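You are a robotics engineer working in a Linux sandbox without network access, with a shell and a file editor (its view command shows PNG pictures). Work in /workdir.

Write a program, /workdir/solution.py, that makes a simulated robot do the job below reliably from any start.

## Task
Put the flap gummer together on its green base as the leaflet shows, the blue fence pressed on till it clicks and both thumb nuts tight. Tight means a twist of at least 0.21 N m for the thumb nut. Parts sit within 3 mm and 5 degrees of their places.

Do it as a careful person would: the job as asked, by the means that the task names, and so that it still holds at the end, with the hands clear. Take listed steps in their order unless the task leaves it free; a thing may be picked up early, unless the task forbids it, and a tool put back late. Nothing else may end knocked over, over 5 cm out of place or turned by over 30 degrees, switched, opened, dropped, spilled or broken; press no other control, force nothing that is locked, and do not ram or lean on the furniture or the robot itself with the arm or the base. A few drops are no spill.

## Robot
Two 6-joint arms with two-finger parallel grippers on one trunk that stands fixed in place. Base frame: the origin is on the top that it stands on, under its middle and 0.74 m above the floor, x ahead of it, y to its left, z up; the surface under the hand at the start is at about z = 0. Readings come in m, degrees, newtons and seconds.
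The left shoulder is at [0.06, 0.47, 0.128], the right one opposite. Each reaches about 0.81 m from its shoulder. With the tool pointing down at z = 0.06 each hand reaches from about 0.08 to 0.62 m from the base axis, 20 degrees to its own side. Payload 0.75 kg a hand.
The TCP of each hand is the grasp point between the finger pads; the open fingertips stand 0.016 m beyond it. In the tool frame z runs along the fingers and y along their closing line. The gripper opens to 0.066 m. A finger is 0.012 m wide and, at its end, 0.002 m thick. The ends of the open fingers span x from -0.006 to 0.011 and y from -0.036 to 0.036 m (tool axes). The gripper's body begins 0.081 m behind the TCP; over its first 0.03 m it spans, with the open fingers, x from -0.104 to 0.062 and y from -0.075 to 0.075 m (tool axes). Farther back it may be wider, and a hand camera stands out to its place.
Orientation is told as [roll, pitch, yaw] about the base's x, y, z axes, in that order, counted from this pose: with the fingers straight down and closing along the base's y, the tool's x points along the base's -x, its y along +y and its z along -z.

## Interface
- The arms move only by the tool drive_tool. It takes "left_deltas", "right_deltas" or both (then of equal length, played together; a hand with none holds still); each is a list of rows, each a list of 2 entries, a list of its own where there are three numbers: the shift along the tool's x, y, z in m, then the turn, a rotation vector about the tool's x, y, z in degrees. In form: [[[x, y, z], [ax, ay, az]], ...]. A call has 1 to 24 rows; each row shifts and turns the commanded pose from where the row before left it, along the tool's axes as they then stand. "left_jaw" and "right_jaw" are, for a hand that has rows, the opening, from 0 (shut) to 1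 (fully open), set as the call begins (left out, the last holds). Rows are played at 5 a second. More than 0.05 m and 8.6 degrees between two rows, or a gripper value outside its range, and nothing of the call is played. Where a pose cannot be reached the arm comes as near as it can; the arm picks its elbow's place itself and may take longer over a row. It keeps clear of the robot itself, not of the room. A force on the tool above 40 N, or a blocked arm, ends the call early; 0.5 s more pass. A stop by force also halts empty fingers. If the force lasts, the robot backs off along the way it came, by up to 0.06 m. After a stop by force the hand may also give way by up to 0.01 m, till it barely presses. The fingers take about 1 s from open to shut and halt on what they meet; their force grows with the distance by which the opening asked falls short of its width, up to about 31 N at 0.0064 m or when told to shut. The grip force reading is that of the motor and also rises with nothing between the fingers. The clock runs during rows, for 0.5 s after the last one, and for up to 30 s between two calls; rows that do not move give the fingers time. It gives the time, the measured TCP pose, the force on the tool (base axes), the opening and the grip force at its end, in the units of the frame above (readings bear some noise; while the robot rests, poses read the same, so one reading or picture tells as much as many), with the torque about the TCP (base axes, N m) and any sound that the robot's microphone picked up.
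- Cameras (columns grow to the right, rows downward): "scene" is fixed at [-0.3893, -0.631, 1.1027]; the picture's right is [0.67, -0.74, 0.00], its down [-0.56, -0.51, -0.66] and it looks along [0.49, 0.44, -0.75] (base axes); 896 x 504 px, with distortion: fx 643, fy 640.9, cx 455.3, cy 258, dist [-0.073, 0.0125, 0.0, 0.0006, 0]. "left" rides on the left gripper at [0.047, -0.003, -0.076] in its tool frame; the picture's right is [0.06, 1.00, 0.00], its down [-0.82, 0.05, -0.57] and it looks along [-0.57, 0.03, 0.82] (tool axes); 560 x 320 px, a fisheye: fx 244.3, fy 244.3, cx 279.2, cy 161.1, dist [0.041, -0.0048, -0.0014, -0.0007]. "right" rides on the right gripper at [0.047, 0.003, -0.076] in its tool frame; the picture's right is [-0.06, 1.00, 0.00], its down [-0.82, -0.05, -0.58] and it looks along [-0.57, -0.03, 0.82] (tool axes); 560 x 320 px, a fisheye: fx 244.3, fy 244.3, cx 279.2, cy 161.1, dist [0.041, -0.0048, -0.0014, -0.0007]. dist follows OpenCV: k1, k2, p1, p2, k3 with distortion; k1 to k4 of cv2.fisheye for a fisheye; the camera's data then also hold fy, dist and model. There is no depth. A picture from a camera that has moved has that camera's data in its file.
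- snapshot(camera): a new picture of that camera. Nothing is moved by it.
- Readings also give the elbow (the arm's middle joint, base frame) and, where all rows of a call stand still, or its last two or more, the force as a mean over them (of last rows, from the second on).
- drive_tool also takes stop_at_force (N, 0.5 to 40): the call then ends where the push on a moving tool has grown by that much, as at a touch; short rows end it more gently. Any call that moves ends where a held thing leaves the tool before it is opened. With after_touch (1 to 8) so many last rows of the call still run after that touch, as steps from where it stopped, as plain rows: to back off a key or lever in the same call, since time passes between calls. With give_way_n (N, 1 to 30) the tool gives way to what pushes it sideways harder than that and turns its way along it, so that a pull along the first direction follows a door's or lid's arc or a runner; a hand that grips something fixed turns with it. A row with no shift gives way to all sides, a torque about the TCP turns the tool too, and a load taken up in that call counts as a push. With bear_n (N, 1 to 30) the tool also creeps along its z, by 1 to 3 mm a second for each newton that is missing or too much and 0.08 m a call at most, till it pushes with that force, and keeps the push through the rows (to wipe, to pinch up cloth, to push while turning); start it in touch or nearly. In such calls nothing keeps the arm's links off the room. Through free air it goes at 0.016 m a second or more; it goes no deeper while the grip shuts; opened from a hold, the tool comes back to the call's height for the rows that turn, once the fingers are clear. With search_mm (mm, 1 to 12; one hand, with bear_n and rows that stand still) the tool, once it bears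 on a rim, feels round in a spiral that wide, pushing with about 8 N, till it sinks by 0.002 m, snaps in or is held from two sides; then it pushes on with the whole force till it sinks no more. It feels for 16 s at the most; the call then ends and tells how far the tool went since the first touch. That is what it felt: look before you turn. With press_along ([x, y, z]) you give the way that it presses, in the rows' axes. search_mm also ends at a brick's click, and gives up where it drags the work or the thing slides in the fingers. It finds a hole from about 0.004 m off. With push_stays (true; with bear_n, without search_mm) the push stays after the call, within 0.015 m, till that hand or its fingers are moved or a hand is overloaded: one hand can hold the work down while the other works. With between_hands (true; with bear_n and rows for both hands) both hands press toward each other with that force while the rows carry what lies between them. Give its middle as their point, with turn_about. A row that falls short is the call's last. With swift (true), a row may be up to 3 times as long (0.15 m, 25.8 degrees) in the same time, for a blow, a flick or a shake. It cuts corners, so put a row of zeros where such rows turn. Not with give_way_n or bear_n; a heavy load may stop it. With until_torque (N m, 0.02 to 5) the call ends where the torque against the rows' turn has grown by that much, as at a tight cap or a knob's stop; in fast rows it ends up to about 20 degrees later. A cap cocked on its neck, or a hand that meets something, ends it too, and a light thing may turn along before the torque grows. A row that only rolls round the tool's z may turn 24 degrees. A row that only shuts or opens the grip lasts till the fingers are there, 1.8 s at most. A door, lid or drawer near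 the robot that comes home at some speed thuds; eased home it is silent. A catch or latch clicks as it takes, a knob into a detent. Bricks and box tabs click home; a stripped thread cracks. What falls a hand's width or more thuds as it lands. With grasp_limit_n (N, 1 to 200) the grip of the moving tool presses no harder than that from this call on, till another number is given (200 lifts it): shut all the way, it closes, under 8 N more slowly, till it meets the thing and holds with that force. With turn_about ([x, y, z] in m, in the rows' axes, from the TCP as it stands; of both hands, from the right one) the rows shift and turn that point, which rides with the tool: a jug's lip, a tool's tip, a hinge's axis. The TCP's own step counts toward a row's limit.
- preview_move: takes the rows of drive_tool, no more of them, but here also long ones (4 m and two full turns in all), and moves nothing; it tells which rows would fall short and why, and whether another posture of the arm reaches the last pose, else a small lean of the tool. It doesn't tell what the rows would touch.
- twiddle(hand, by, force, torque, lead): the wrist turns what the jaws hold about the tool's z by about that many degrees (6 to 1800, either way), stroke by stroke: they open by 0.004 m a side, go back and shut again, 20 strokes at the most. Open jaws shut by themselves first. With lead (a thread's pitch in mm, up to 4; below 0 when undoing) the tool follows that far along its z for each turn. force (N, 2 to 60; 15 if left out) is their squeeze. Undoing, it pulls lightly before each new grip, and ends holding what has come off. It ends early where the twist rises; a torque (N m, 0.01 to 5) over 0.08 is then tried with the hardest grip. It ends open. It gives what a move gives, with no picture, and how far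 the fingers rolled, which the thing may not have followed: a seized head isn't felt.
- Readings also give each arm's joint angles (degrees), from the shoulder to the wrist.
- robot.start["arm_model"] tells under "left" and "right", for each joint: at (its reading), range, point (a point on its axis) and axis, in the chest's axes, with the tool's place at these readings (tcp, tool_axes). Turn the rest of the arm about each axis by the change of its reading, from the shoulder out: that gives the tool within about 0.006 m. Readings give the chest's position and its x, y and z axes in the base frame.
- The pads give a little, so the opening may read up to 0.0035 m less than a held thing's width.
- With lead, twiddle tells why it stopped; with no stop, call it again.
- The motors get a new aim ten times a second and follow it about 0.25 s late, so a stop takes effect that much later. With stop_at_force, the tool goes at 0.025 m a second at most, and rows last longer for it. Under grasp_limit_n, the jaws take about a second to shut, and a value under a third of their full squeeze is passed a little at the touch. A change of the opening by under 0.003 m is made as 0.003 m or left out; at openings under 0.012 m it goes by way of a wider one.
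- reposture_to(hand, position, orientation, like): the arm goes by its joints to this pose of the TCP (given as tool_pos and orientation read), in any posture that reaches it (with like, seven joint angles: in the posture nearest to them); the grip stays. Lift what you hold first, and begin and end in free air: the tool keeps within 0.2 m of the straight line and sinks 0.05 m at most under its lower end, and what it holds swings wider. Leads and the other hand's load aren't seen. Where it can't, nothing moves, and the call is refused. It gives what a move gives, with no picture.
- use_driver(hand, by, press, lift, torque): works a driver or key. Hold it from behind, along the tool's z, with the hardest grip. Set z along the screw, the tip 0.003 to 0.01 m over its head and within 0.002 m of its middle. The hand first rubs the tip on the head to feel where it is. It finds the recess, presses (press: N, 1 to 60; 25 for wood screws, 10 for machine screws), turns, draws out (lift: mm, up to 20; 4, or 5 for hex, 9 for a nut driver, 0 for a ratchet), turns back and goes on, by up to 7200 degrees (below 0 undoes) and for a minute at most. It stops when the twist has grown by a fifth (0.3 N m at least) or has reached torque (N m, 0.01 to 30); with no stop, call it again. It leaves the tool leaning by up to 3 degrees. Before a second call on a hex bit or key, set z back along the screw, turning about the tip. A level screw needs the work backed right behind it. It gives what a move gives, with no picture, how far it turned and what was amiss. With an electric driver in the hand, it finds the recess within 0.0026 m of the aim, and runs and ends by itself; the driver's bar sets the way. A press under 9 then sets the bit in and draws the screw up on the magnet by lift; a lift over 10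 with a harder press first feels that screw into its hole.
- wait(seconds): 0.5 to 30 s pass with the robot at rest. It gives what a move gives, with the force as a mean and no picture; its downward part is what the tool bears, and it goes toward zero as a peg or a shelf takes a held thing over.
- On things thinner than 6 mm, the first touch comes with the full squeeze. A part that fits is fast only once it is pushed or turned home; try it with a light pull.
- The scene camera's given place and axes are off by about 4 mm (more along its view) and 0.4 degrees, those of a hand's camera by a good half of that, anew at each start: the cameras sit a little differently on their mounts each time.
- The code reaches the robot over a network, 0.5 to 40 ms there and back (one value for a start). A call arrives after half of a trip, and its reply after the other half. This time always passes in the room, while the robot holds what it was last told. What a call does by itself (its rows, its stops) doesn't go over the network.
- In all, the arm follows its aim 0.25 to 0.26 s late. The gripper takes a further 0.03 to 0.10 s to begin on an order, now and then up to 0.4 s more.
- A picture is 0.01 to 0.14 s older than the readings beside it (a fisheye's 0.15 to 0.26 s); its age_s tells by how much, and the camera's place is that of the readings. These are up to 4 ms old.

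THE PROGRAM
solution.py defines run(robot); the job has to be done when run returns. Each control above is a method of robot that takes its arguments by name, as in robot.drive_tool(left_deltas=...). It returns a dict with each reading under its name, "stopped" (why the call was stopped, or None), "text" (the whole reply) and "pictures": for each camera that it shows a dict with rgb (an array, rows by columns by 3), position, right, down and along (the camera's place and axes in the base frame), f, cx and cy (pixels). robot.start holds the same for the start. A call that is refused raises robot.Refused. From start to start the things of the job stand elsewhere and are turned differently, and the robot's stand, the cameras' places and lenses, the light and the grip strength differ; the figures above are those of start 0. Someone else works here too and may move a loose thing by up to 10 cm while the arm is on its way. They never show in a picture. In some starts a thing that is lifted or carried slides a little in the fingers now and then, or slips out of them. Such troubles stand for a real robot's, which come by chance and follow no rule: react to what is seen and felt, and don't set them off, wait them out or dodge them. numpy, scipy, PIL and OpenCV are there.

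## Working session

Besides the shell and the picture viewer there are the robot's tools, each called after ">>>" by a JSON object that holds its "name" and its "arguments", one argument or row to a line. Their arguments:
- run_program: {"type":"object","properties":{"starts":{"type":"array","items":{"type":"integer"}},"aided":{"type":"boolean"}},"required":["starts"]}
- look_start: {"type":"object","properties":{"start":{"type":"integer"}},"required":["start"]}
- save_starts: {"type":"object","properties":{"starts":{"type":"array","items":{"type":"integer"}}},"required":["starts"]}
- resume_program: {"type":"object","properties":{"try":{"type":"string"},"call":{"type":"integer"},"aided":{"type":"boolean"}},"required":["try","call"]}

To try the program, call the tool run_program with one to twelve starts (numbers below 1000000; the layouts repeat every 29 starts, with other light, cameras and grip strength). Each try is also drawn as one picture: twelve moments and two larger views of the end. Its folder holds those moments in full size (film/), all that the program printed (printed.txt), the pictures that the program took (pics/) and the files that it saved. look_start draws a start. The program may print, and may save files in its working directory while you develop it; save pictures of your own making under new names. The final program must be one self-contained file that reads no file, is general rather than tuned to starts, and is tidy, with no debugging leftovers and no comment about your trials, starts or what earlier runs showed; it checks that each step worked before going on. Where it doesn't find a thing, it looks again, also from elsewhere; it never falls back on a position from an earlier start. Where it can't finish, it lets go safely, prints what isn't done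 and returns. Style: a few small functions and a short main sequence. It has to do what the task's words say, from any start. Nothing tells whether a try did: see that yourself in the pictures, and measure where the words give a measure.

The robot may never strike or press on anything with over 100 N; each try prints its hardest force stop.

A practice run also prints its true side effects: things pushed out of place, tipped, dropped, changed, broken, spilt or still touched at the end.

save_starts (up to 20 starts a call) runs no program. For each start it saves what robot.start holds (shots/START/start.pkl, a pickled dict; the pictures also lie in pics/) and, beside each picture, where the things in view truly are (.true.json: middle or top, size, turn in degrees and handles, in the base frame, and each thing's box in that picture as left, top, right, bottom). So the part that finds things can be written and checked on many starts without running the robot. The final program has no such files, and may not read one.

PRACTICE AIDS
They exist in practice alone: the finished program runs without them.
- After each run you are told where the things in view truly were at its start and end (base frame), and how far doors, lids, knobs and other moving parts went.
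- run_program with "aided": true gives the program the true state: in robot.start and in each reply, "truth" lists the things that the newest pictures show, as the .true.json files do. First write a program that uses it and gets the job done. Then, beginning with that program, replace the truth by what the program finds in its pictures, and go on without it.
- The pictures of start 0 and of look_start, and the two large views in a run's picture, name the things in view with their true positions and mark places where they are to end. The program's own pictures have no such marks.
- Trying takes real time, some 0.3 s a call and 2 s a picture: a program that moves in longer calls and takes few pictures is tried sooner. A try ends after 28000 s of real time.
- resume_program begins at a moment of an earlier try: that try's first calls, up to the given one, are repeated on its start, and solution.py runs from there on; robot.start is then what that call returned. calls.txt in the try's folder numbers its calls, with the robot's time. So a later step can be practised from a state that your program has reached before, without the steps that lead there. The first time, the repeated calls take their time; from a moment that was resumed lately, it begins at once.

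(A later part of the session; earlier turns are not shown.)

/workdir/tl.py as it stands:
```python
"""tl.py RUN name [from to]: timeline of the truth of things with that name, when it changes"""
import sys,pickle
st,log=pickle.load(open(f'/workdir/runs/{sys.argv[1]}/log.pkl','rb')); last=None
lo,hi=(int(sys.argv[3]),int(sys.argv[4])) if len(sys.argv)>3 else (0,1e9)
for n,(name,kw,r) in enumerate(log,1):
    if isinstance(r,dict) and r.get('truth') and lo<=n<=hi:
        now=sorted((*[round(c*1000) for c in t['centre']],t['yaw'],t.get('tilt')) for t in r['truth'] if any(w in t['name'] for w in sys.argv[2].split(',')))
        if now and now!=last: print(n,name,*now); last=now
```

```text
                                                                                                                                                                                                                                                                                                                                                                                                                                                                                                                                                                                                                                                                                                                                                                                                                                                                                                                                                                                                                                                                                                                                                                                                                                                                                                                                                                                                                                                                                                                                                            cpu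 109 calls 874 peak MB 345

start 125: the program ran to its end; ended at 1246 s after 871 calls; force stops 0; side effects: none; picture: runs/051_start125/film.png
truly, at the start (base frame, m): paste pan middle [0.059, 0.133, 0.011], turned 101.0 degrees; bearing block middle [0.485, -0.28, 0.018], turned 91.0 degrees; bearing block middle [0.281, -0.156, 0.018], turned 108.0 degrees; bearing block middle [0.352, -0.226, 0.018], turned -80.0 degrees; bearing block middle [0.456, -0.176, 0.018], turned -106.0 degrees; gumming roller middle [0.4, 0.247, 0.019], turned -5.0 degrees; rubber roller middle [0.404, 0.406, 0.018], turned 108.0 degrees; feed board middle [0.545, 0.419, 0.01], turned 82.0 degrees; delivery board middle [0.514, 0.541, 0.005], turned -173.0 degrees; bearing cap middle [0.461, -0.02, 0.008], turned 0.0 degrees; bearing cap middle [0.285, -0.285, 0.008], turned -61.0 degrees; tie bar middle [0.443, 0.207, 0.005], turned -97.0 degrees; paper fence middle [0.513, -0.12, 0.008], turned -14.0 degrees; thumb nut middle [0.217, -0.101, 0.008], turned -35.0 degrees; thumb nut middle [0.16, -0.169, 0.008], turned -135.0 degrees; roller rest middle [0.282, 0.338, 0.018], turned -89.0 degrees
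truly, at the end (base frame, m): paste pan middle [0.313, 0.05, 0.023], turned 90.0 degrees; bearing block middle [0.312, 0.122, 0.067], turned -90.0 degrees; bearing block middle [0.312, -0.022, 0.03], turned 90.0 degrees; bearing block middle [0.312, -0.022, 0.067], turned -90.0 degrees; bearing block middle [0.312, 0.122, 0.03], turned -90.0 degrees; gumming roller middle [0.313, 0.041, 0.044], turned -90.0 degrees; rubber roller middle [0.312, 0.049, 0.08], turned 90.0 degrees; feed board middle [0.252, 0.05, 0.062], turned -90.0 degrees; delivery board middle [0.372, 0.05, 0.057], turned -90.0 degrees; bearing cap middle [0.312, 0.122, 0.093], turned -90.0 degrees; bearing cap middle [0.312, -0.022, 0.093], turned 90.0 degrees; tie bar middle [0.331, 0.05, 0.106], turned -90.0 degrees; paper fence middle [0.252, 0.108, 0.07], turned -90.0 degrees; thumb nut middle [0.331, 0.122, 0.118], turned 148.0 degrees; thumb nut middle [0.331, -0.022, 0.118], turned -68.0 degrees; letter g block middle [0.377, -0.375, 0.012], turned -83.0 degrees
0.0] aim [-0.7 -0.4 -0.8 | 0.1 -0.0 -0.0]
 842 !! drive_tool F [-0.2, -1.9, 0.1] {'stopped': 'stopped in row 18 (right hand): the torque grew by the amount asked; the commanded pose is now the measured one', 'stopped in row 18 (right hand)': 'the torque grew by the amount asked; the commanded pose is now the measured one'}
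 843   stroke 79.0 0.06 0.0293 True
 844    opened [0.1 -0.4 -0.1 | 0.1 0.0 -0.0] 0.1
 849 MOVE tighten nut right score 0 turn
 854    base 0.84 670 [0.4 0.2 0.0 | 0.1 0.0 -0.1]
 854    nut 0.86 [0.3 0.4 1.3 | -0.0 0.0 0.0] aim [-0.9 -1.6 30.9 | -0.1 -0.2 0.0]
 856    base 0.87 636 [-0.3 0.2 -0.0 | 0.2 0.1 -0.1]
 856    nut 0.82 [-0.2 0.3 -0.0 | -0.0 -0.0 0.0] aim [-0.7 0.2 19.9 | -0.2 0.0 -0.0]
 858    base 0.89 591 [-0.6 -0.1 0.2 | 0.1 0.3 -0.2]
 858    nut 0.77 [-0.2 0.2 0.0 | 0.0 0.0 0.0] aim [0.1 0.9 -0.7 | -0.0 -0.1 0.0]
 863   twists [0.12 0.28 0.2  0.46] idle 0.07 w 0.0291  32.6
 864    opened [-0.7 -0.1 -0.0 | 0.1 -0.1 0.9] 0.1
                                                                                                                                                                                                                                                                                                                                                                                                                                                                                                                                                                                                                                                                                                                                                                                                                                                                                                                                                                                                                                                                                                                                                                                                                                                                                                                                                                                                                                                                                                                                                            cpu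 113 calls 871 peak MB 353

start 126: the program ran to its end; ended at 1317 s after 871 calls; force stops 0; side effects: none; picture: runs/051_start126/film.png
truly, at the start (base frame, m): paste pan middle [0.365, 0.412, 0.011], turned -110.0 degrees; bearing block middle [0.379, 0.266, 0.018], turned 37.0 degrees; bearing block middle [0.121, 0.016, 0.018], turned 168.0 degrees; bearing block middle [0.14, 0.147, 0.018], turned -143.0 degrees; bearing block middle [0.264, -0.031, 0.018], turned 25.0 degrees; gumming roller middle [0.191, 0.324, 0.019], turned 159.0 degrees; rubber roller middle [0.551, 0.359, 0.018], turned -174.0 degrees; feed board middle [0.377, 0.561, 0.01], turned -90.0 degrees; delivery board middle [0.519, 0.518, 0.005], turned -120.0 degrees; bearing cap middle [0.345, -0.02, 0.008], turned 12.0 degrees; bearing cap middle [0.429, -0.024, 0.008], turned -153.0 degrees; tie bar middle [0.45, 0.329, 0.005], turned -93.0 degrees; paper fence middle [0.277, -0.296, 0.008], turned -172.0 degrees; thumb nut middle [0.347, -0.178, 0.008], turned 158.0 degrees; thumb nut middle [0.393, 0.098, 0.008], turned -56.0 degrees; letter a block middle [0.333, -0.47, 0.012], turned -88.0 degrees
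truly, at the end (base frame, m): paste pan middle [0.262, 0.149, 0.023], turned -90.0 degrees; bearing block middle [0.262, 0.222, 0.03], turned -90.0 degrees; bearing block middle [0.263, 0.078, 0.067], turned 90.0 degrees; bearing block middle [0.262, 0.077, 0.03], turned 90.0 degrees; bearing block middle [0.262, 0.222, 0.067], turned -90.0 degrees; gumming roller middle [0.262, 0.141, 0.044], turned -90.0 degrees; rubber roller middle [0.263, 0.15, 0.08], turned -90.0 degrees; feed board middle [0.203, 0.149, 0.062], turned -90.0 degrees; delivery board middle [0.322, 0.15, 0.057], turned -90.0 degrees; bearing cap middle [0.263, 0.222, 0.093], turned -90.0 degrees; bearing cap middle [0.262, 0.077, 0.093], turned 90.0 degrees; tie bar middle [0.281, 0.15, 0.106], turned -90.0 degrees; paper fence middle [0.203, 0.207, 0.07], turned 90.0 degrees; thumb nut middle [0.281, 0.078, 0.118], turned -126.0 degrees; thumb nut middle [0.281, 0.222, 0.118], turned 10.0 degrees; letter e block middle [0.327, -0.405, 0.012], turned -92.0 degrees
.3 0.8 | -0.0 0.1 -0.0] aim [-1.2 1.7 0.2 | -0.1 -0.1 0.0]
 843 !! drive_tool F [1.0, -0.7, 0.7] {'stopped': 'stopped in row 18 (left hand): the torque grew by the amount asked; the commanded pose is now the measured one', 'stopped in row 18 (left hand)': 'the torque grew by the amount asked; the commanded pose is now the measured one'}
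 844   stroke 72.0 0.06 0.0293 True
 845    opened [0.6 -0.4 0.1 | 0.2 0.2 0.1] 0.1
 850 MOVE tighten nut left score 0 turn
 855    base 0.77 545 [0.3 -0.2 0.1 | 0.2 -0.0 -0.0]
 855    nut 0.87 [-0.5 0.1 0.4 | 0.0 -0.0 0.0] aim [0.2 1.0 27.9 | 0.2 0.3 0.0]
 857    base 0.71 495 [0.1 1.3 -1.1 | 0.5 -0.0 0.1]
 857    nut 0.78 [-0.5 0.3 0.3 | 0.0 -0.0 0.0] aim [-0.9 0.5 18.9 | 0.1 0.1 0.0]
 859    base 0.70 476 [0.0 0.5 -0.3 | 0.4 -0.0 0.0]
 859    nut 0.78 [-0.5 0.1 0.3 | -0.0 0.0 0.0] aim [0.0 -0.0 -1.4 | 0.1 -0.0 -0.0]
 863   twists [0.22 0.26 0.42] idle 0.07 w 0.0293  31.2
 864    opened [-0.6 0.4 1.7 | -0.1 -0.3 1.1] 0.0
                                                                                                                                                                                                                                                                                                                                                                                                                                                                                                                                                                                                                                                                                                                                                                                                                                                                                                                                                                                                                                                                                                                                                                                                                                                                                                                                                                                                                                                                                                                                                            cpu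 124 calls 871 peak MB 350

start 127: the program ran to its end; ended at 1233 s after 889 calls; force stops 0; side effects: none; picture: runs/051_start127/film.png
truly, at the start (base frame, m): paste pan middle [0.475, -0.008, 0.011], turned 110.0 degrees; bearing block middle [0.266, -0.128, 0.018], turned 53.0 degrees; bearing block middle [0.121, 0.012, 0.018], turned 69.0 degrees; bearing block middle [0.199, -0.217, 0.018], turned -25.0 degrees; bearing block middle [0.391, -0.159, 0.018], turned -10.0 degrees; gumming roller middle [0.076, 0.273, 0.021], turned -9.0 degrees; rubber roller middle [0.636, 0.36, 0.018], turned 116.0 degrees; feed board middle [0.25, 0.488, 0.01], turned -178.0 degrees; delivery board middle [0.518, 0.352, 0.005], turned -85.0 degrees; bearing cap middle [0.467, 0.115, 0.008], turned -44.0 degrees; bearing cap middle [0.436, -0.217, 0.008], turned 84.0 degrees; tie bar middle [0.383, 0.296, 0.005], turned 109.0 degrees; paper fence middle [0.364, -0.079, 0.008], turned -95.0 degrees; thumb nut middle [0.277, -0.221, 0.008], turned -161.0 degrees; thumb nut middle [0.057, -0.141, 0.008], turned 73.0 degrees; roller rest middle [0.225, 0.279, 0.018], turned -114.0 degrees
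truly, at the end (base frame, m): paste pan middle [0.311, 0.05, 0.023], turned 90.0 degrees; bearing block middle [0.312, -0.022, 0.068], turned -90.0 degrees; bearing block middle [0.313, 0.122, 0.03], turned 90.0 degrees; bearing block middle [0.312, 0.122, 0.067], turned -90.0 degrees; bearing block middle [0.312, -0.023, 0.03], turned -90.0 degrees; gumming roller middle [0.312, 0.04, 0.044], turned -90.0 degrees; rubber roller middle [0.313, 0.05, 0.081], turned -90.0 degrees; feed board middle [0.252, 0.049, 0.062], turned -90.0 degrees; delivery board middle [0.373, 0.049, 0.057], turned -90.0 degrees; bearing cap middle [0.312, 0.122, 0.093], turned 90.0 degrees; bearing cap middle [0.312, -0.023, 0.095], turned -90.0 degrees; tie bar middle [0.331, 0.05, 0.107], turned 90.0 degrees; paper fence middle [0.252, 0.107, 0.07], turned -90.0 degrees; thumb nut middle [0.331, 0.122, 0.118], turned -57.0 degrees; thumb nut middle [0.331, -0.022, 0.12], turned 87.0 degrees; letter f block middle [0.383, -0.44, 0.012], turned -92.0 degrees
[-1.3 1.8 6.5 | -0.4 -0.6 0.0]
 860 !! drive_tool F [-0.4, 0.3, 0.7] {'stopped': 'stopped in row 5 (right hand): the torque grew by the amount asked; the commanded pose is now the measured one', 'stopped in row 5 (right hand)': 'the torque grew by the amount asked; the commanded pose is now the measured one'}
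 861   stroke -90.0 -0.02 0.0294 True
 862    opened [-0.1 0.6 -0.3 | -0.2 -0.0 -0.0] 0.1
 866 MOVE tighten nut right score 0 turn
 871    base 0.84 679 [1.3 -2.9 -0.0 | -0.3 -0.0 -0.3]
 871    nut 0.92 [0.0 1.1 2.5 | -0.1 0.0 -0.0] aim [-2.0 -0.4 33.5 | -0.0 -0.3 0.0]
 873    base 0.83 612 [0.5 -1.4 -1.6 | -0.1 -0.0 -0.1]
 873    nut 0.87 [-0.1 0.8 2.0 | -0.1 -0.0 -0.0] aim [-1.4 0.2 22.0 | -0.1 -0.4 0.0]
 875    base 0.85 565 [0.9 -1.1 -1.5 | -0.1 -0.1 -0.2]
 875    nut 0.80 [-0.2 0.6 1.7 | -0.0 -0.0 0.0] aim [0.5 0.3 0.1 | -0.2 0.1 -0.0]
 881   twists [0.18 0.24 0.26 0.32 0.4 ] idle 0.04 w 0.03  30.9
 882    opened [0.3 -0.3 1.2 | 0.2 0.1 0.8] 0.0
                                                                                                                                                                                                                                                                                                                                                                                                                                                                                                                                                                                                                                                                                                                                                                                                                                                                                                                                                                                                                                                                                                                                                                                                                                                                                                                                                                                                                                                                                                                                                            cpu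 104 calls 889 peak MB 369

start 128: the program ran to its end; ended at 1274 s after 874 calls; force stops 0; side effects: none; picture: runs/051_start128/film.png
truly, at the start (base frame, m): paste pan middle [0.343, 0.196, 0.011], turned -174.0 degrees; bearing block middle [0.292, -0.342, 0.018], turned -19.0 degrees; bearing block middle [0.426, -0.082, 0.018], turned 137.0 degrees; bearing block middle [0.226, -0.174, 0.018], turned 151.0 degrees; bearing block middle [0.176, -0.324, 0.018], turned -6.0 degrees; gumming roller middle [0.214, 0.296, 0.022], turned 8.0 degrees; rubber roller middle [0.541, 0.35, 0.018], turned -106.0 degrees; feed board middle [0.375, 0.441, 0.01], turned -107.0 degrees; delivery board middle [0.478, 0.404, 0.005], turned -86.0 degrees; bearing cap middle [0.401, 0.056, 0.008], turned -149.0 degrees; bearing cap middle [0.354, -0.352, 0.008], turned 149.0 degrees; tie bar middle [0.429, 0.189, 0.005], turned -89.0 degrees; paper fence middle [0.318, -0.184, 0.008], turned -97.0 degrees; thumb nut middle [0.473, -0.372, 0.008], turned -5.0 degrees; thumb nut middle [0.373, -0.237, 0.008], turned -89.0 degrees; leaflet middle [0.582, -0.029, 0.133], turned -93.0 degrees
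truly, at the end (base frame, m): paste pan middle [0.262, -0.001, 0.023], turned -90.0 degrees; bearing block middle [0.262, -0.072, 0.03], turned -90.0 degrees; bearing block middle [0.261, 0.072, 0.067], turned 90.0 degrees; bearing block middle [0.262, 0.072, 0.03], turned -90.0 degrees; bearing block middle [0.262, -0.072, 0.067], turned -90.0 degrees; gumming roller middle [0.262, -0.008, 0.044], turned -90.0 degrees; rubber roller middle [0.262, 0.0, 0.08], turned -90.0 degrees; feed board middle [0.202, 0.0, 0.062], turned -90.0 degrees; delivery board middle [0.322, 0.0, 0.057], turned -90.0 degrees; bearing cap middle [0.262, 0.072, 0.093], turned -90.0 degrees; bearing cap middle [0.262, -0.072, 0.093], turned 90.0 degrees; tie bar middle [0.281, -0.001, 0.106], turned -90.0 degrees; paper fence middle [0.202, 0.058, 0.07], turned -90.0 degrees; thumb nut middle [0.281, -0.072, 0.118], turned -40.0 degrees; thumb nut middle [0.281, 0.072, 0.118], turned -54.0 degrees; letter g block middle [0.327, -0.425, 0.012], turned -83.0 degrees
im [-0.3 -1.1 -1.8 | 0.3 0.7 0.0]
 844 !! drive_tool F [-1.6, -0.2, 0.4] {'stopped': 'stopped in row 20 (right hand): the torque grew by the amount asked; the commanded pose is now the measured one', 'stopped in row 20 (right hand)': 'the torque grew by the amount asked; the commanded pose is now the measured one'}
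 845   stroke 97.0 -0.04 0.0293 True
 846    opened [0.1 0.4 0.1 | -0.1 -0.0 0.0] 0.1
 851 MOVE tighten nut right score 0 turn
 856    base 0.81 637 [-0.1 -0.2 -0.3 | -0.0 -0.1 0.1]
 856    nut 0.74 [0.3 0.3 1.5 | -0.0 0.0 -0.0] aim [-1.0 -0.5 24.8 | 0.2 0.5 0.0]
 858    base 0.86 625 [-0.2 -0.5 -0.7 | 0.1 -0.1 0.1]
 858    nut 0.77 [-0.1 0.5 0.6 | -0.0 -0.0 -0.0] aim [-0.8 0.6 17.2 | 0.2 0.2 0.0]
 860    base 0.87 571 [-0.4 -0.6 -0.9 | -0.1 -0.0 0.2]
 860    nut 0.68 [0.2 0.3 0.7 | -0.0 -0.0 -0.0] aim [0.0 0.4 -1.4 | 0.1 0.1 0.0]
 866   twists [0.2  0.2  0.32 0.34 0.49] idle 0.06 w 0.0293  33.3
 867    opened [-0.1 0.2 0.2 | -0.1 -0.0 0.8] 0.1
                                                                                                                                                                                                                                                                                                                                                                                                                                                                                                                                                                                                                                                                                                                                                                                                                                                                                                                                                                                                                                                                                                                                                                                                                                                                                                                                                                                                                                                                                                                                                            cpu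 106 calls 874 peak MB 343

start 129: the program ran to its end; ended at 1392 s after 967 calls; force stops 0; side effects: none; picture: runs/051_start129/film.png
truly, at the start (base frame, m): paste pan middle [0.289, 0.502, 0.011], turned 97.0 degrees; bearing block middle [0.109, -0.112, 0.018], turned -64.0 degrees; bearing block middle [0.116, 0.075, 0.018], turned 73.0 degrees; bearing block middle [0.498, 0.061, 0.018], turned -50.0 degrees; bearing block middle [0.345, -0.126, 0.018], turned 118.0 degrees; gumming roller middle [0.105, 0.207, 0.019], turned 117.0 degrees; rubber roller middle [0.412, 0.183, 0.018], turned -77.0 degrees; feed board middle [0.446, 0.406, 0.01], turned -58.0 degrees; delivery board middle [0.598, 0.436, 0.005], turned 64.0 degrees; bearing cap middle [0.472, -0.195, 0.008], turned 81.0 degrees; bearing cap middle [0.487, -0.292, 0.008], turned -98.0 degrees; tie bar middle [0.452, 0.191, 0.005], turned -62.0 degrees; paper fence middle [0.217, -0.252, 0.008], turned 41.0 degrees; thumb nut middle [0.464, -0.021, 0.008], turned 119.0 degrees; thumb nut middle [0.406, -0.321, 0.008], turned -57.0 degrees; roller rest middle [0.282, 0.335, 0.018], turned -90.0 degrees
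truly, at the end (base frame, m): paste pan middle [0.312, 0.051, 0.023], turned 90.0 degrees; bearing block middle [0.312, 0.123, 0.067], turned -90.0 degrees; bearing block middle [0.312, 0.122, 0.03], turned -90.0 degrees; bearing block middle [0.312, -0.022, 0.067], turned 90.0 degrees; bearing block middle [0.312, -0.022, 0.03], turned -90.0 degrees; gumming roller middle [0.312, 0.041, 0.044], turned -90.0 degrees; rubber roller middle [0.312, 0.05, 0.08], turned -90.0 degrees; feed board middle [0.252, 0.05, 0.062], turned -90.0 degrees; delivery board middle [0.372, 0.051, 0.057], turned 90.0 degrees; bearing cap middle [0.312, -0.022, 0.093], turned -90.0 degrees; bearing cap middle [0.312, 0.123, 0.093], turned -90.0 degrees; tie bar middle [0.331, 0.05, 0.106], turned 90.0 degrees; paper fence middle [0.252, 0.108, 0.07], turned -90.0 degrees; thumb nut middle [0.331, -0.022, 0.118], turned -29.0 degrees; thumb nut middle [0.331, 0.122, 0.118], turned -13.0 degrees; letter g block middle [0.377, -0.375, 0.012], turned -83.0 degrees
 | 0.0 0.1 0.0]
 934 !! drive_tool F [0.1, 0.5, 0.1] {'stopped': 'stopped in row 19 (right hand): the torque grew by the amount asked; the commanded pose is now the measured one', 'stopped in row 19 (right hand)': 'the torque grew by the amount asked; the commanded pose is now the measured one'}
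 935   stroke 89.0 -0.01 0.0293 True
 936    opened [0.1 -1.4 -0.1 | 0.4 -0.0 -0.0] 0.1
 941 MOVE tighten nut right score 0 turn
 946    base 0.85 639 [0.7 0.1 -0.5 | -0.1 -0.3 -0.2]
 946    nut 0.91 [0.5 0.1 0.7 | -0.0 0.0 -0.0] aim [-0.7 -1.9 34.2 | -0.1 0.1 -0.0]
 948    base 0.85 585 [0.1 -0.4 -0.8 | -0.1 -0.2 -0.0]
 948    nut 0.68 [0.2 -0.3 -0.0 | 0.0 0.0 -0.0] aim [-0.9 -0.7 19.0 | -0.2 -0.0 0.0]
 950    base 0.82 547 [-0.5 0.0 -0.8 | -0.0 -0.1 -0.0]
 950    nut 0.79 [0.8 0.1 0.8 | 0.0 0.1 -0.0] aim [-0.4 -0.7 0.0 | 0.2 -0.1 -0.0]
 959   twists [0.31 0.23 0.22 0.15 0.05 0.22 0.39 0.44] idle 0.06 w 0.0293  29.7
 960    opened [0.1 0.7 1.2 | -0.2 0.0 1.4] 0.1
                                                                                                                                                                                                                                                                                                                                                                                                                                                                                                                                                                                                                                                                                                                                                                                                                                                                                                                                                                                                                                                                                                                                                                                                                                                                                                                                                                                                                                                                                                                                                            cpu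 118 calls 967 peak MB 349

start 130: the program ran to its end; ended at 842 s after 588 calls; force stops 0; side effects: none; picture: runs/051_start130/film.png
truly, at the start (base frame, m): paste pan middle [0.123, 0.103, 0.011], turned 105.0 degrees; bearing block middle [0.508, -0.026, 0.018], turned 17.0 degrees; bearing block middle [0.393, -0.29, 0.018], turned -148.0 degrees; bearing block middle [0.3, -0.27, 0.018], turned -83.0 degrees; bearing block middle [0.485, -0.153, 0.018], turned -55.0 degrees; gumming roller middle [0.149, 0.305, 0.019], turned -96.0 degrees; rubber roller middle [0.618, 0.243, 0.018], turned -173.0 degrees; feed board middle [0.307, 0.466, 0.01], turned -66.0 degrees; delivery board middle [0.538, 0.355, 0.005], turned 29.0 degrees; bearing cap middle [0.367, -0.362, 0.008], turned 67.0 degrees; bearing cap middle [0.278, -0.192, 0.008], turned 171.0 degrees; tie bar middle [0.436, 0.162, 0.005], turned -66.0 degrees; paper fence middle [0.099, -0.132, 0.008], turned 130.0 degrees; thumb nut middle [0.361, -0.208, 0.008], turned -19.0 degrees; thumb nut middle [0.17, -0.068, 0.008], turned 108.0 degrees; roller rest middle [0.282, 0.285, 0.018], turned -90.0 degrees
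truly, at the end (base frame, m): paste pan middle [0.312, 0.0, 0.023], turned 90.0 degrees; bearing block middle [0.312, 0.072, 0.067], turned -89.0 degrees; bearing block middle [0.312, 0.072, 0.03], turned -90.0 degrees; bearing block middle [0.312, -0.072, 0.03], turned -90.0 degrees; bearing block middle [0.34, -0.02, 0.066], turned 0.0 degrees; gumming roller middle [0.312, -0.008, 0.044], turned -90.0 degrees; rubber roller middle [0.618, 0.243, 0.018], turned -173.0 degrees; feed board middle [0.252, 0.0, 0.062], turned -90.0 degrees; delivery board middle [0.373, 0.0, 0.057], turned 90.0 degrees; bearing cap middle [0.367, -0.362, 0.008], turned 67.0 degrees; bearing cap middle [0.278, -0.192, 0.008], turned 171.0 degrees; tie bar middle [0.436, 0.162, 0.005], turned -66.0 degrees; paper fence middle [0.252, 0.058, 0.07], turned -90.0 degrees; thumb nut middle [0.361, -0.208, 0.008], turned -19.0 degrees; thumb nut middle [0.17, -0.068, 0.008], turned 108.0 degrees; letter g block middle [0.377, -0.425, 0.012], turned -83.0 degrees
 478    attitudes [0.0, 0.0, 0.0]
 479    follow 0.41 0.95 39 [-0.6 -1.4 -6.3 | 0.0 -0.1 2.2]
 481    follow 0.47 0.65 180 [0.5 -0.8 3.5 | 0.1 0.8 2.2]
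 483    follow 0.34 0.51 88 [8.0 2.3 -3.0 | -0.1 0.7 -0.2]
 483    follow 0.28 0.74 54 [39.7 0.8 -11.2 | 0.1 0.2 1.3]
the bearing block is not where it was
no hand can take the bearing block
no hand can take the bearing block
 561 MOVE bearing block* left score -2.1 relay grip [8.8 0.0 38.4 | 0.0 41.0 0.0] from [287.0 -0.7 62.5 | 0.0 0.0 84.5] to [417.2 351.4 18.2 | -99.3 -43.5 -99.3]
 566    attitudes [0.0, 0.0, 0.0]
 567    follow 0.27 0.01 36 [-0.7 -3.8 -0.4 | 0.2 -0.1 5.3]
 567    follow 0.39 0.00 43 [20.9 -15.8 -1.3 | -0.4 0.1 -0.0]
the bearing block is not where it was
no hand can take the bearing block
giving up on the bearing block; not done: fill bearing block, fill rubber roller, fill bearing cap, fill bearing cap, fill tie bar, fill thumb nut, fill thumb nut, tighten thumb nut, tighten thumb nut
                                                                                                                                                                                                                                                                                                                                                                                                                                                                                                                                                                                                                                                                                                                                                                                                                                                                                                                                                                                                                                                                                                                                                                                                                                                                                                                                                                                                                                                                                                                                                            cpu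 144 calls 588 peak MB 357

start 131: the program ran to its end; ended at 1470 s after 1018 calls; force stops 0; side effects: none; picture: runs/051_start131/film.png
truly, at the start (base frame, m): paste pan middle [0.432, 0.346, 0.011], turned 6.0 degrees; bearing block middle [0.129, 0.091, 0.018], turned 14.0 degrees; bearing block middle [0.422, -0.149, 0.018], turned -54.0 degrees; bearing block middle [0.423, -0.025, 0.018], turned -58.0 degrees; bearing block middle [0.188, 0.127, 0.018], turned 177.0 degrees; gumming roller middle [0.588, 0.404, 0.019], turned -74.0 degrees; rubber roller middle [0.443, 0.193, 0.018], turned -150.0 degrees; feed board middle [0.466, 0.475, 0.01], turned -114.0 degrees; delivery board middle [0.451, 0.617, 0.005], turned 14.0 degrees; bearing cap middle [0.346, -0.092, 0.008], turned 117.0 degrees; bearing cap middle [0.108, -0.132, 0.008], turned -155.0 degrees; tie bar middle [0.467, 0.154, 0.005], turned 53.0 degrees; paper fence middle [0.494, -0.037, 0.008], turned 120.0 degrees; thumb nut middle [0.499, -0.136, 0.008], turned -118.0 degrees; thumb nut middle [0.369, -0.217, 0.008], turned 120.0 degrees; roller rest middle [0.282, 0.385, 0.018], turned -90.0 degrees
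truly, at the end (base frame, m): paste pan middle [0.311, 0.1, 0.023], turned -90.0 degrees; bearing block middle [0.312, 0.028, 0.068], turned 90.0 degrees; bearing block middle [0.312, 0.172, 0.067], turned -90.0 degrees; bearing block middle [0.312, 0.027, 0.03], turned -90.0 degrees; bearing block middle [0.312, 0.171, 0.03], turned -90.0 degrees; gumming roller middle [0.312, 0.09, 0.043], turned -90.0 degrees; rubber roller middle [0.312, 0.1, 0.081], turned -90.0 degrees; feed board middle [0.252, 0.099, 0.062], turned -91.0 degrees; delivery board middle [0.372, 0.1, 0.057], turned 90.0 degrees; bearing cap middle [0.312, 0.172, 0.093], turned 90.0 degrees; bearing cap middle [0.312, 0.028, 0.095], turned 91.0 degrees; tie bar middle [0.331, 0.1, 0.107], turned 90.0 degrees; paper fence middle [0.253, 0.157, 0.07], turned -91.0 degrees; thumb nut middle [0.331, 0.028, 0.12], turned -26.0 degrees; thumb nut middle [0.331, 0.172, 0.118], turned -134.0 degrees; roller rest middle [0.282, 0.385, 0.018], turned -90.0 degrees
8 | 0.2 0.3 0.0]
 985 !! drive_tool F [-2.0, 2.5, 0.4] {'stopped': 'stopped in row 5 (left hand): the torque grew by the amount asked; the commanded pose is now the measured one', 'stopped in row 5 (left hand)': 'the torque grew by the amount asked; the commanded pose is now the measured one'}
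 986   stroke -100.0 -0.02 0.0294 True
 987    opened [0.2 -0.6 0.2 | 0.2 0.0 0.2] 0.1
 991 MOVE tighten nut left score 0 turn
 996    base 0.81 561 [0.2 -0.2 -0.3 | -0.2 0.2 -0.1]
 996    nut 0.95 [-0.3 -0.2 0.9 | 0.0 -0.0 -0.0] aim [-0.2 -1.0 34.3 | -0.1 -0.1 0.0]
 998    base 0.80 528 [0.6 -0.3 -0.9 | -0.3 0.1 0.0]
 998    nut 0.85 [-0.4 -0.2 0.8 | 0.0 0.0 -0.0] aim [0.5 0.1 22.1 | -0.3 -0.3 0.0]
1000    base 0.70 476 [0.6 0.4 -0.8 | -0.0 0.1 0.1]
1000    nut 0.72 [-0.2 -0.0 0.7 | 0.0 0.1 -0.0] aim [-0.6 0.8 0.8 | -0.3 -0.3 0.0]
1010   twists [0.1  0.08 0.2  0.23 0.25 0.29 0.32 0.34 0.42] idle 0.06 w 0.0294  33.0
1011    opened [-0.1 -0.1 1.2 | 0.0 -0.1 0.9] 0.1
                                                                                                                                                                                                                                                                                                                                                                                                                                                                                                                                                                                                                                                                                                                                                                                                                                                                                                                                                                                                                                                                                                                                                                                                                                                                                                                                                                                                                                                                                                                                                            cpu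 147 calls 1018 peak MB 372
```

```bash
cd /workdir && grep -v "trim" runs/051_start130/printed.txt | awk '/MOVE paper fence/{f=1} f' | awk '/MOVE bearing block/{g=1} g' | cut -c1-210 | head -70; python tl.py 051_start130 "bearing block" 360 590 | cut -c1-200; for d in runs/051*; do echo $d $(grep -v "^ \|^[0-9]" $d/printed.txt | tr '\n' ';'); done
```

```text
 380 MOVE bearing block right score -4.7 relay grip [14.1 0.0 41.7 | 9.4 0.0 179.8] from [487.7 -152.9 0.5 | 0.0 0.0 36.2] to [172.8 44.2 0.0 | 0.0 0.0 -8.7]
 385    follow 0.86 0.86 146 [2.5 2.6 0.0 | -0.2 -0.1 -0.6]
 387    follow 0.89 0.81 188 [-1.1 0.2 -0.3 | -0.1 -0.1 0.2]
 389    follow 0.92 0.72 216 [0.2 0.1 -0.1 | -0.1 -0.3 0.0]
 391    grasp miss [0.5 -0.4 0.1 | 0.3 -0.1 -0.2]
 392    width 17.5 [0.2 0.0 -0.7 | -0.0 -0.2 0.0]
 394    held 0.80 166 [0.2 -0.1 -1.4 | 0.1 -0.1 0.2]
 396 !! drive_tool F [0.9, 1.7, 0.4] {'stopped': 'stopped in row 11 (right hand): the held thing left the tool; the commanded pose is now the measured one', 'stopped in row 11 (right hand)': 'the held thing lef
the right arm stopped: stopped in row 11 (right hand): the held thing left the tool; the commanded pose is now the measured one
 424 MOVE bearing block left score -9.3 seat grip [23.2 0.0 40.2 | 0.0 27.0 0.0] from [511.4 -23.6 0.2 | 0.0 0.0 107.2] to [311.9 74.1 48.5 | 0.0 0.0 0.4]
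 429    follow 0.88 0.87 156 [1.8 1.4 -2.0 | -0.1 0.1 0.4]
 431    follow 0.90 0.85 209 [0.7 0.6 -0.9 | -0.1 -0.0 -0.0]
 433    follow 0.91 0.80 248 [-0.3 0.7 -0.3 | -0.1 -0.0 -0.1]
 436    grasp miss [0.2 0.0 0.7 | 0.4 0.4 0.0]
 437    width 17.3 [0.9 0.0 0.2 | 0.0 0.5 0.0]
 439    held 0.64 178 [1.3 0.1 -0.5 | 0.1 -0.0 -0.1]
 442    held 0.78 208 [1.2 -0.1 -0.9 | 0.1 0.2 -0.2]
 442    base 0.90 483 [1.4 -2.0 -1.6 | -0.1 -0.2 0.2]
 442   over entry [-0.1 0.5 26.6 | -0.1 0.3 -0.1]
 444    held 0.80 210 [1.1 -0.1 -0.8 | 0.2 0.5 -0.2]
 444    base 0.88 500 [-0.3 1.4 -0.1 | 0.1 -0.1 0.2]
 444   over entry [0.9 -1.1 4.9 | -0.1 0.1 -0.1]
 446   dipped [0.7 -0.2 -5.0 | 1.3 0.8 0.2] F [0.2, -0.3, 2.6] 
 447    lowered 64 [0.2 -1.8 63.5 | -0.2 -0.2 0.2] F [7.4, -10.2, 2.0] 
 448    lowered 52 [0.9 -2.1 52.6 | -0.3 -0.3 0.4] F [0.8, -3.0, 2.2] 
 449    lowered 40 [0.4 -2.1 37.8 | -0.2 -0.3 0.3] F [1.7, -3.2, 2.6] 
 450    lowered 28 [0.4 -2.0 26.5 | -0.2 -0.3 0.5] F [1.0, -4.3, 2.0] 
 451    lowered 16 [0.3 -2.3 14.7 | -0.2 -0.4 0.4] F [2.0, -4.1, 1.9] 
 452    lowered 4 [0.3 -2.4 2.4 | -0.2 -0.4 0.4] F [1.3, -4.1, 1.6] 
 453    lowered -1 [-0.3 -1.8 0.3 | -0.2 -0.2 0.1] F [2.2, -4.8, 3.9] 
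 454    lowered -4 [-0.0 -1.8 -0.1 | -0.3 -0.2 0.1] F [2.5, -2.7, 6.9] 
 455    lowered -6 [-0.1 -1.9 -0.1 | -0.4 -0.1 0.0] F [2.5, -2.9, 11.5] 
 457    opened [-0.6 -0.6 -0.2 | 0.1 -0.3 0.0] 0.0
 460    base 0.87 706 [1.4 -0.6 -0.9 | 0.1 -0.2 0.3]
 460   check base 0.87 part 0.76 0.87 91 [-0.3 0.4 1.2 | 0.0 0.4 0.6]
 460 MOVE bearing block* right score -10.9 relay grip [5.2 0.0 41.0 | 0.0 13.0 0.0] from [491.8 -146.1 0.0 | 0.0 0.0 95.3] to [428.3 -194.0 17.6 | 68.0 -51.3 88.6]
 465    attitudes [0.0, 0.0, 0.0]
 466    follow 0.15 0.24 29 [2.6 -11.7 2.0 | 0.5 0.1 1.4]
 466    follow 0.16 0.22 36 [11.7 -14.1 -0.0 | 0.1 0.0 1.0]
the bearing block is not where it was
 475 MOVE bearing block* right score -22.1 relay grip [-5.4 0.0 41.7 | 0.0 -48.0 0.0] from [535.5 -186.1 0.1 | 0.0 0.0 -2.2] to [163.1 163.6 0.0 | 0.0 0.0 108.0]
 478    attitudes [0.0, 0.0, 0.0]
 479    follow 0.41 0.95 39 [-0.6 -1.4 -6.3 | 0.0 -0.1 2.2]
 481    follow 0.47 0.65 180 [0.5 -0.8 3.5 | 0.1 0.8 2.2]
 483    follow 0.34 0.51 88 [8.0 2.3 -3.0 | -0.1 0.7 -0.2]
 483    follow 0.28 0.74 54 [39.7 0.8 -11.2 | 0.1 0.2 1.3]
the bearing block is not where it was
no hand can take the bearing block
no hand can take the bearing block
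 561 MOVE bearing block* left score -2.1 relay grip [8.8 0.0 38.4 | 0.0 41.0 0.0] from [287.0 -0.7 62.5 | 0.0 0.0 84.5] to [417.2 351.4 18.2 | -99.3 -43.5 -99.3]
 566    attitudes [0.0, 0.0, 0.0]
 567    follow 0.27 0.01 36 [-0.7 -3.8 -0.4 | 0.2 -0.1 5.3]
 567    follow 0.39 0.00 43 [20.9 -15.8 -1.3 | -0.4 0.1 -0.0]
the bearing block is not where it was
no hand can take the bearing block
giving up on the bearing block; not done: fill bearing block, fill rubber roller, fill bearing cap, fill bearing cap, fill tie bar, fill thumb nut, fill thumb nut, tighten thumb nut, tighten thumb nut
                                                                                                                                                                                                                  
360 drive_tool (312, -72, 30, -90.0, 0) (312, 72, 30, -90.0, 0) (485, -153, 18, -55.0, 0) (508, -26, 18, 17.0, 0)
393 drive_tool (312, -72, 30, -90.0, 0) (312, 72, 30, -90.0, 0) (485, -153, 78, -55.0, 0) (508, -26, 18, 17.0, 0)
395 reposture_to (312, -72, 30, -90.0, 0) (312, 72, 30, -90.0, 0) (485, -153, 78, -56.0, 0) (508, -26, 18, 17.0, 0)
396 drive_tool (312, -72, 30, -90.0, 0) (312, 72, 30, -90.0, 0) (340, -20, 66, 0.0, 131) (508, -26, 18, 17.0, 0)
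438 drive_tool (312, -72, 30, -90.0, 0) (312, 72, 30, -90.0, 0) (340, -20, 66, 0.0, 131) (507, -25, 76, 17.0, 0)
440 reposture_to (312, -72, 30, -90.0, 0) (312, 72, 30, -90.0, 0) (340, -20, 66, 0.0, 131) (507, -25, 77, 17.0, 0)
441 drive_tool (312, -72, 30, -90.0, 0) (312, 71, 174, -90.0, 1) (312, 72, 30, -90.0, 0) (340, -20, 66, 0.0, 131)
443 drive_tool (312, -72, 30, -90.0, 0) (312, 70, 152, -89.0, 0) (312, 72, 30, -90.0, 0) (340, -20, 66, 0.0, 131)
445 drive_tool (311, 72, 152, -89.0, 0) (312, -72, 30, -90.0, 0) (312, 72, 30, -90.0, 0) (340, -20, 66, 0.0, 131)
446 drive_tool (312, -72, 30, -90.0, 0) (312, 72, 30, -90.0, 0) (313, 71, 142, -89.0, 1) (340, -20, 66, 0.0, 131)
447 drive_tool (312, -72, 30, -90.0, 0) (312, 72, 30, -90.0, 0) (312, 73, 130, -89.0, 1) (340, -20, 66, 0.0, 131)
448 drive_tool (312, -72, 30, -90.0, 0) (312, 72, 30, -90.0, 0) (312, 73, 119, -89.0, 1) (340, -20, 66, 0.0, 131)
449 drive_tool (312, -72, 30, -90.0, 0) (312, 72, 30, -90.0, 0) (312, 72, 104, -89.0, 1) (340, -20, 66, 0.0, 131)
450 drive_tool (312, -72, 30, -90.0, 0) (312, 72, 30, -90.0, 0) (312, 72, 93, -89.0, 1) (340, -20, 66, 0.0, 131)
451 drive_tool (312, -72, 30, -90.0, 0) (312, 72, 30, -90.0, 0) (312, 72, 81, -89.0, 1) (340, -20, 66, 0.0, 131)
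452 drive_tool (312, -72, 30, -90.0, 0) (312, 72, 30, -90.0, 0) (312, 72, 69, -89.0, 1) (340, -20, 66, 0.0, 131)
453 drive_tool (312, -72, 30, -90.0, 0) (312, 72, 30, -90.0, 0) (312, 72, 67, -89.0, 1) (340, -20, 66, 0.0, 131)
457 drive_tool (312, -72, 30, -90.0, 0) (312, 72, 30, -90.0, 0) (312, 72, 67, -89.0, 0) (340, -20, 66, 0.0, 131)
runs/051_start119
runs/051_start120 the rubber roller does not sit right;
runs/051_start122 the left arm stopped: stopped in row 7 (left hand): the held thing left the tool; the commanded pose is now the measured one;
runs/051_start123
runs/051_start124
runs/051_start125 the bearing cap is not where it was;
runs/051_start126 the paste pan does not sit right;the thumb nut is not where it was;
runs/051_start127
runs/051_start128
runs/051_start129 the left arm stopped: stopped in row 16 (left hand): the held thing left the tool; the commanded pose is now the measured one;the right arm stopped: stopped in row 5 (right hand): the held thing left the tool; the commanded pose is now the measured one;the bearing cap is not where it was;
runs/051_start130 the right arm stopped: stopped in row 11 (right hand): the held thing left the tool; the commanded pose is now the measured one;the bearing block is not where it was;the bearing block is not where it was;no hand can take the bearing block;no hand can take the bearing block;the bearing block is not where it was;no hand can take the bearing block;giving up on the bearing block; not done: fill bearing block, fill rubber roller, fill bearing cap, fill bearing cap, fill tie bar, fill thumb nut, fill thumb nut, tighten thumb nut, tighten thumb nut;
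runs/051_start131 the paste pan does not sit right;no clear way for the left arm;
```

View /workdir/runs/051_start130/film.png

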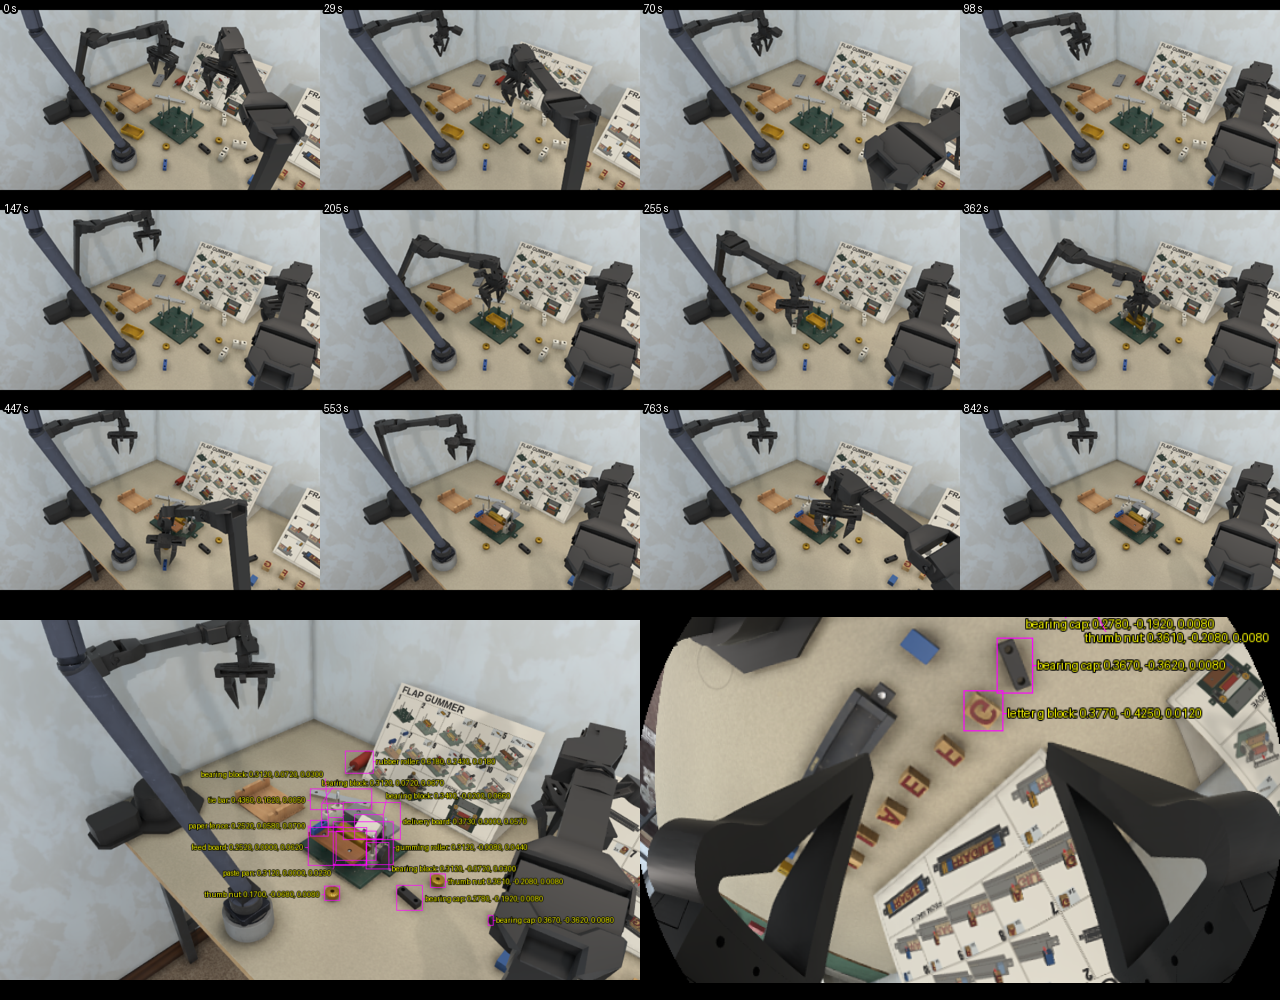

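```bash
cd /workdir && ls && wc -l src/*.py && cat build.sh
```

```text
afterslip.py
alltruth.pkl
bad.sh
build.sh
cal0.pkl
cal0.py
cal1.py
cal8.pkl
det.pkl
dev.py
diag.py
ed.py
ends.pkl
final_048.py
found.pkl
geo0.pkl
geo0.py
heldshow.py
heldtest.py
ins.py
jl.py
lag.py
lag2.py
leadfit.py
leadrows.pkl
lib0.py
mktip.sh
mont.py
nutfit.py
nutfit2.py
nutfit3.py
nutlog.py
o1
o1.txt
o2
o2.txt
pics
reg.py
resume.py
runs
seg.sh
shots
show.py
simplan.out
simplan.py
slips.py
solution.py
spy.py
src
src_old1
src_old10
src_old11
src_old12
src_old2
src_old3
src_old4
src_old5
src_old6
src_old7
src_old8
src_old9
start0
state.py
t.py
t1.py
t119.py
t2.py
t3.py
t4.py
t5.py
t6.py
t7.py
t8.py
t9.py
tatt.py
tc.py
tc2.py
tcam.py
tends.py
tf.py
tfinal.py
tgum.py
ti.py
tip.py
tip_x.py
tl.py
tmem.py
tnut.py
tnut2.py
tpins.py
tsure.py
tsure2.py
v
waytest.py
waytest2.py
why.py
x0.py
x1.py
x2.py
x3.py
x4.py
x5.py
x6.py
x7.py
xnut.py
  191 src/a_geometry.py
  167 src/b_parts.py
  323 src/c_vision.py
  281 src/d_arm.py
   62 src/e_room.py
  262 src/f_bench.py
  195 src/g_plan.py
  445 src/h_handling.py
 1926 total
#!/bin/sh
cd /workdir
if [ "$1" = final ]; then cat src/*.py | grep -v '# dev$' > solution.py; else cat src/*.py spy.py "$@" > solution.py; fi
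python -c "import ast;ast.parse(open('/workdir/solution.py').read())"
```

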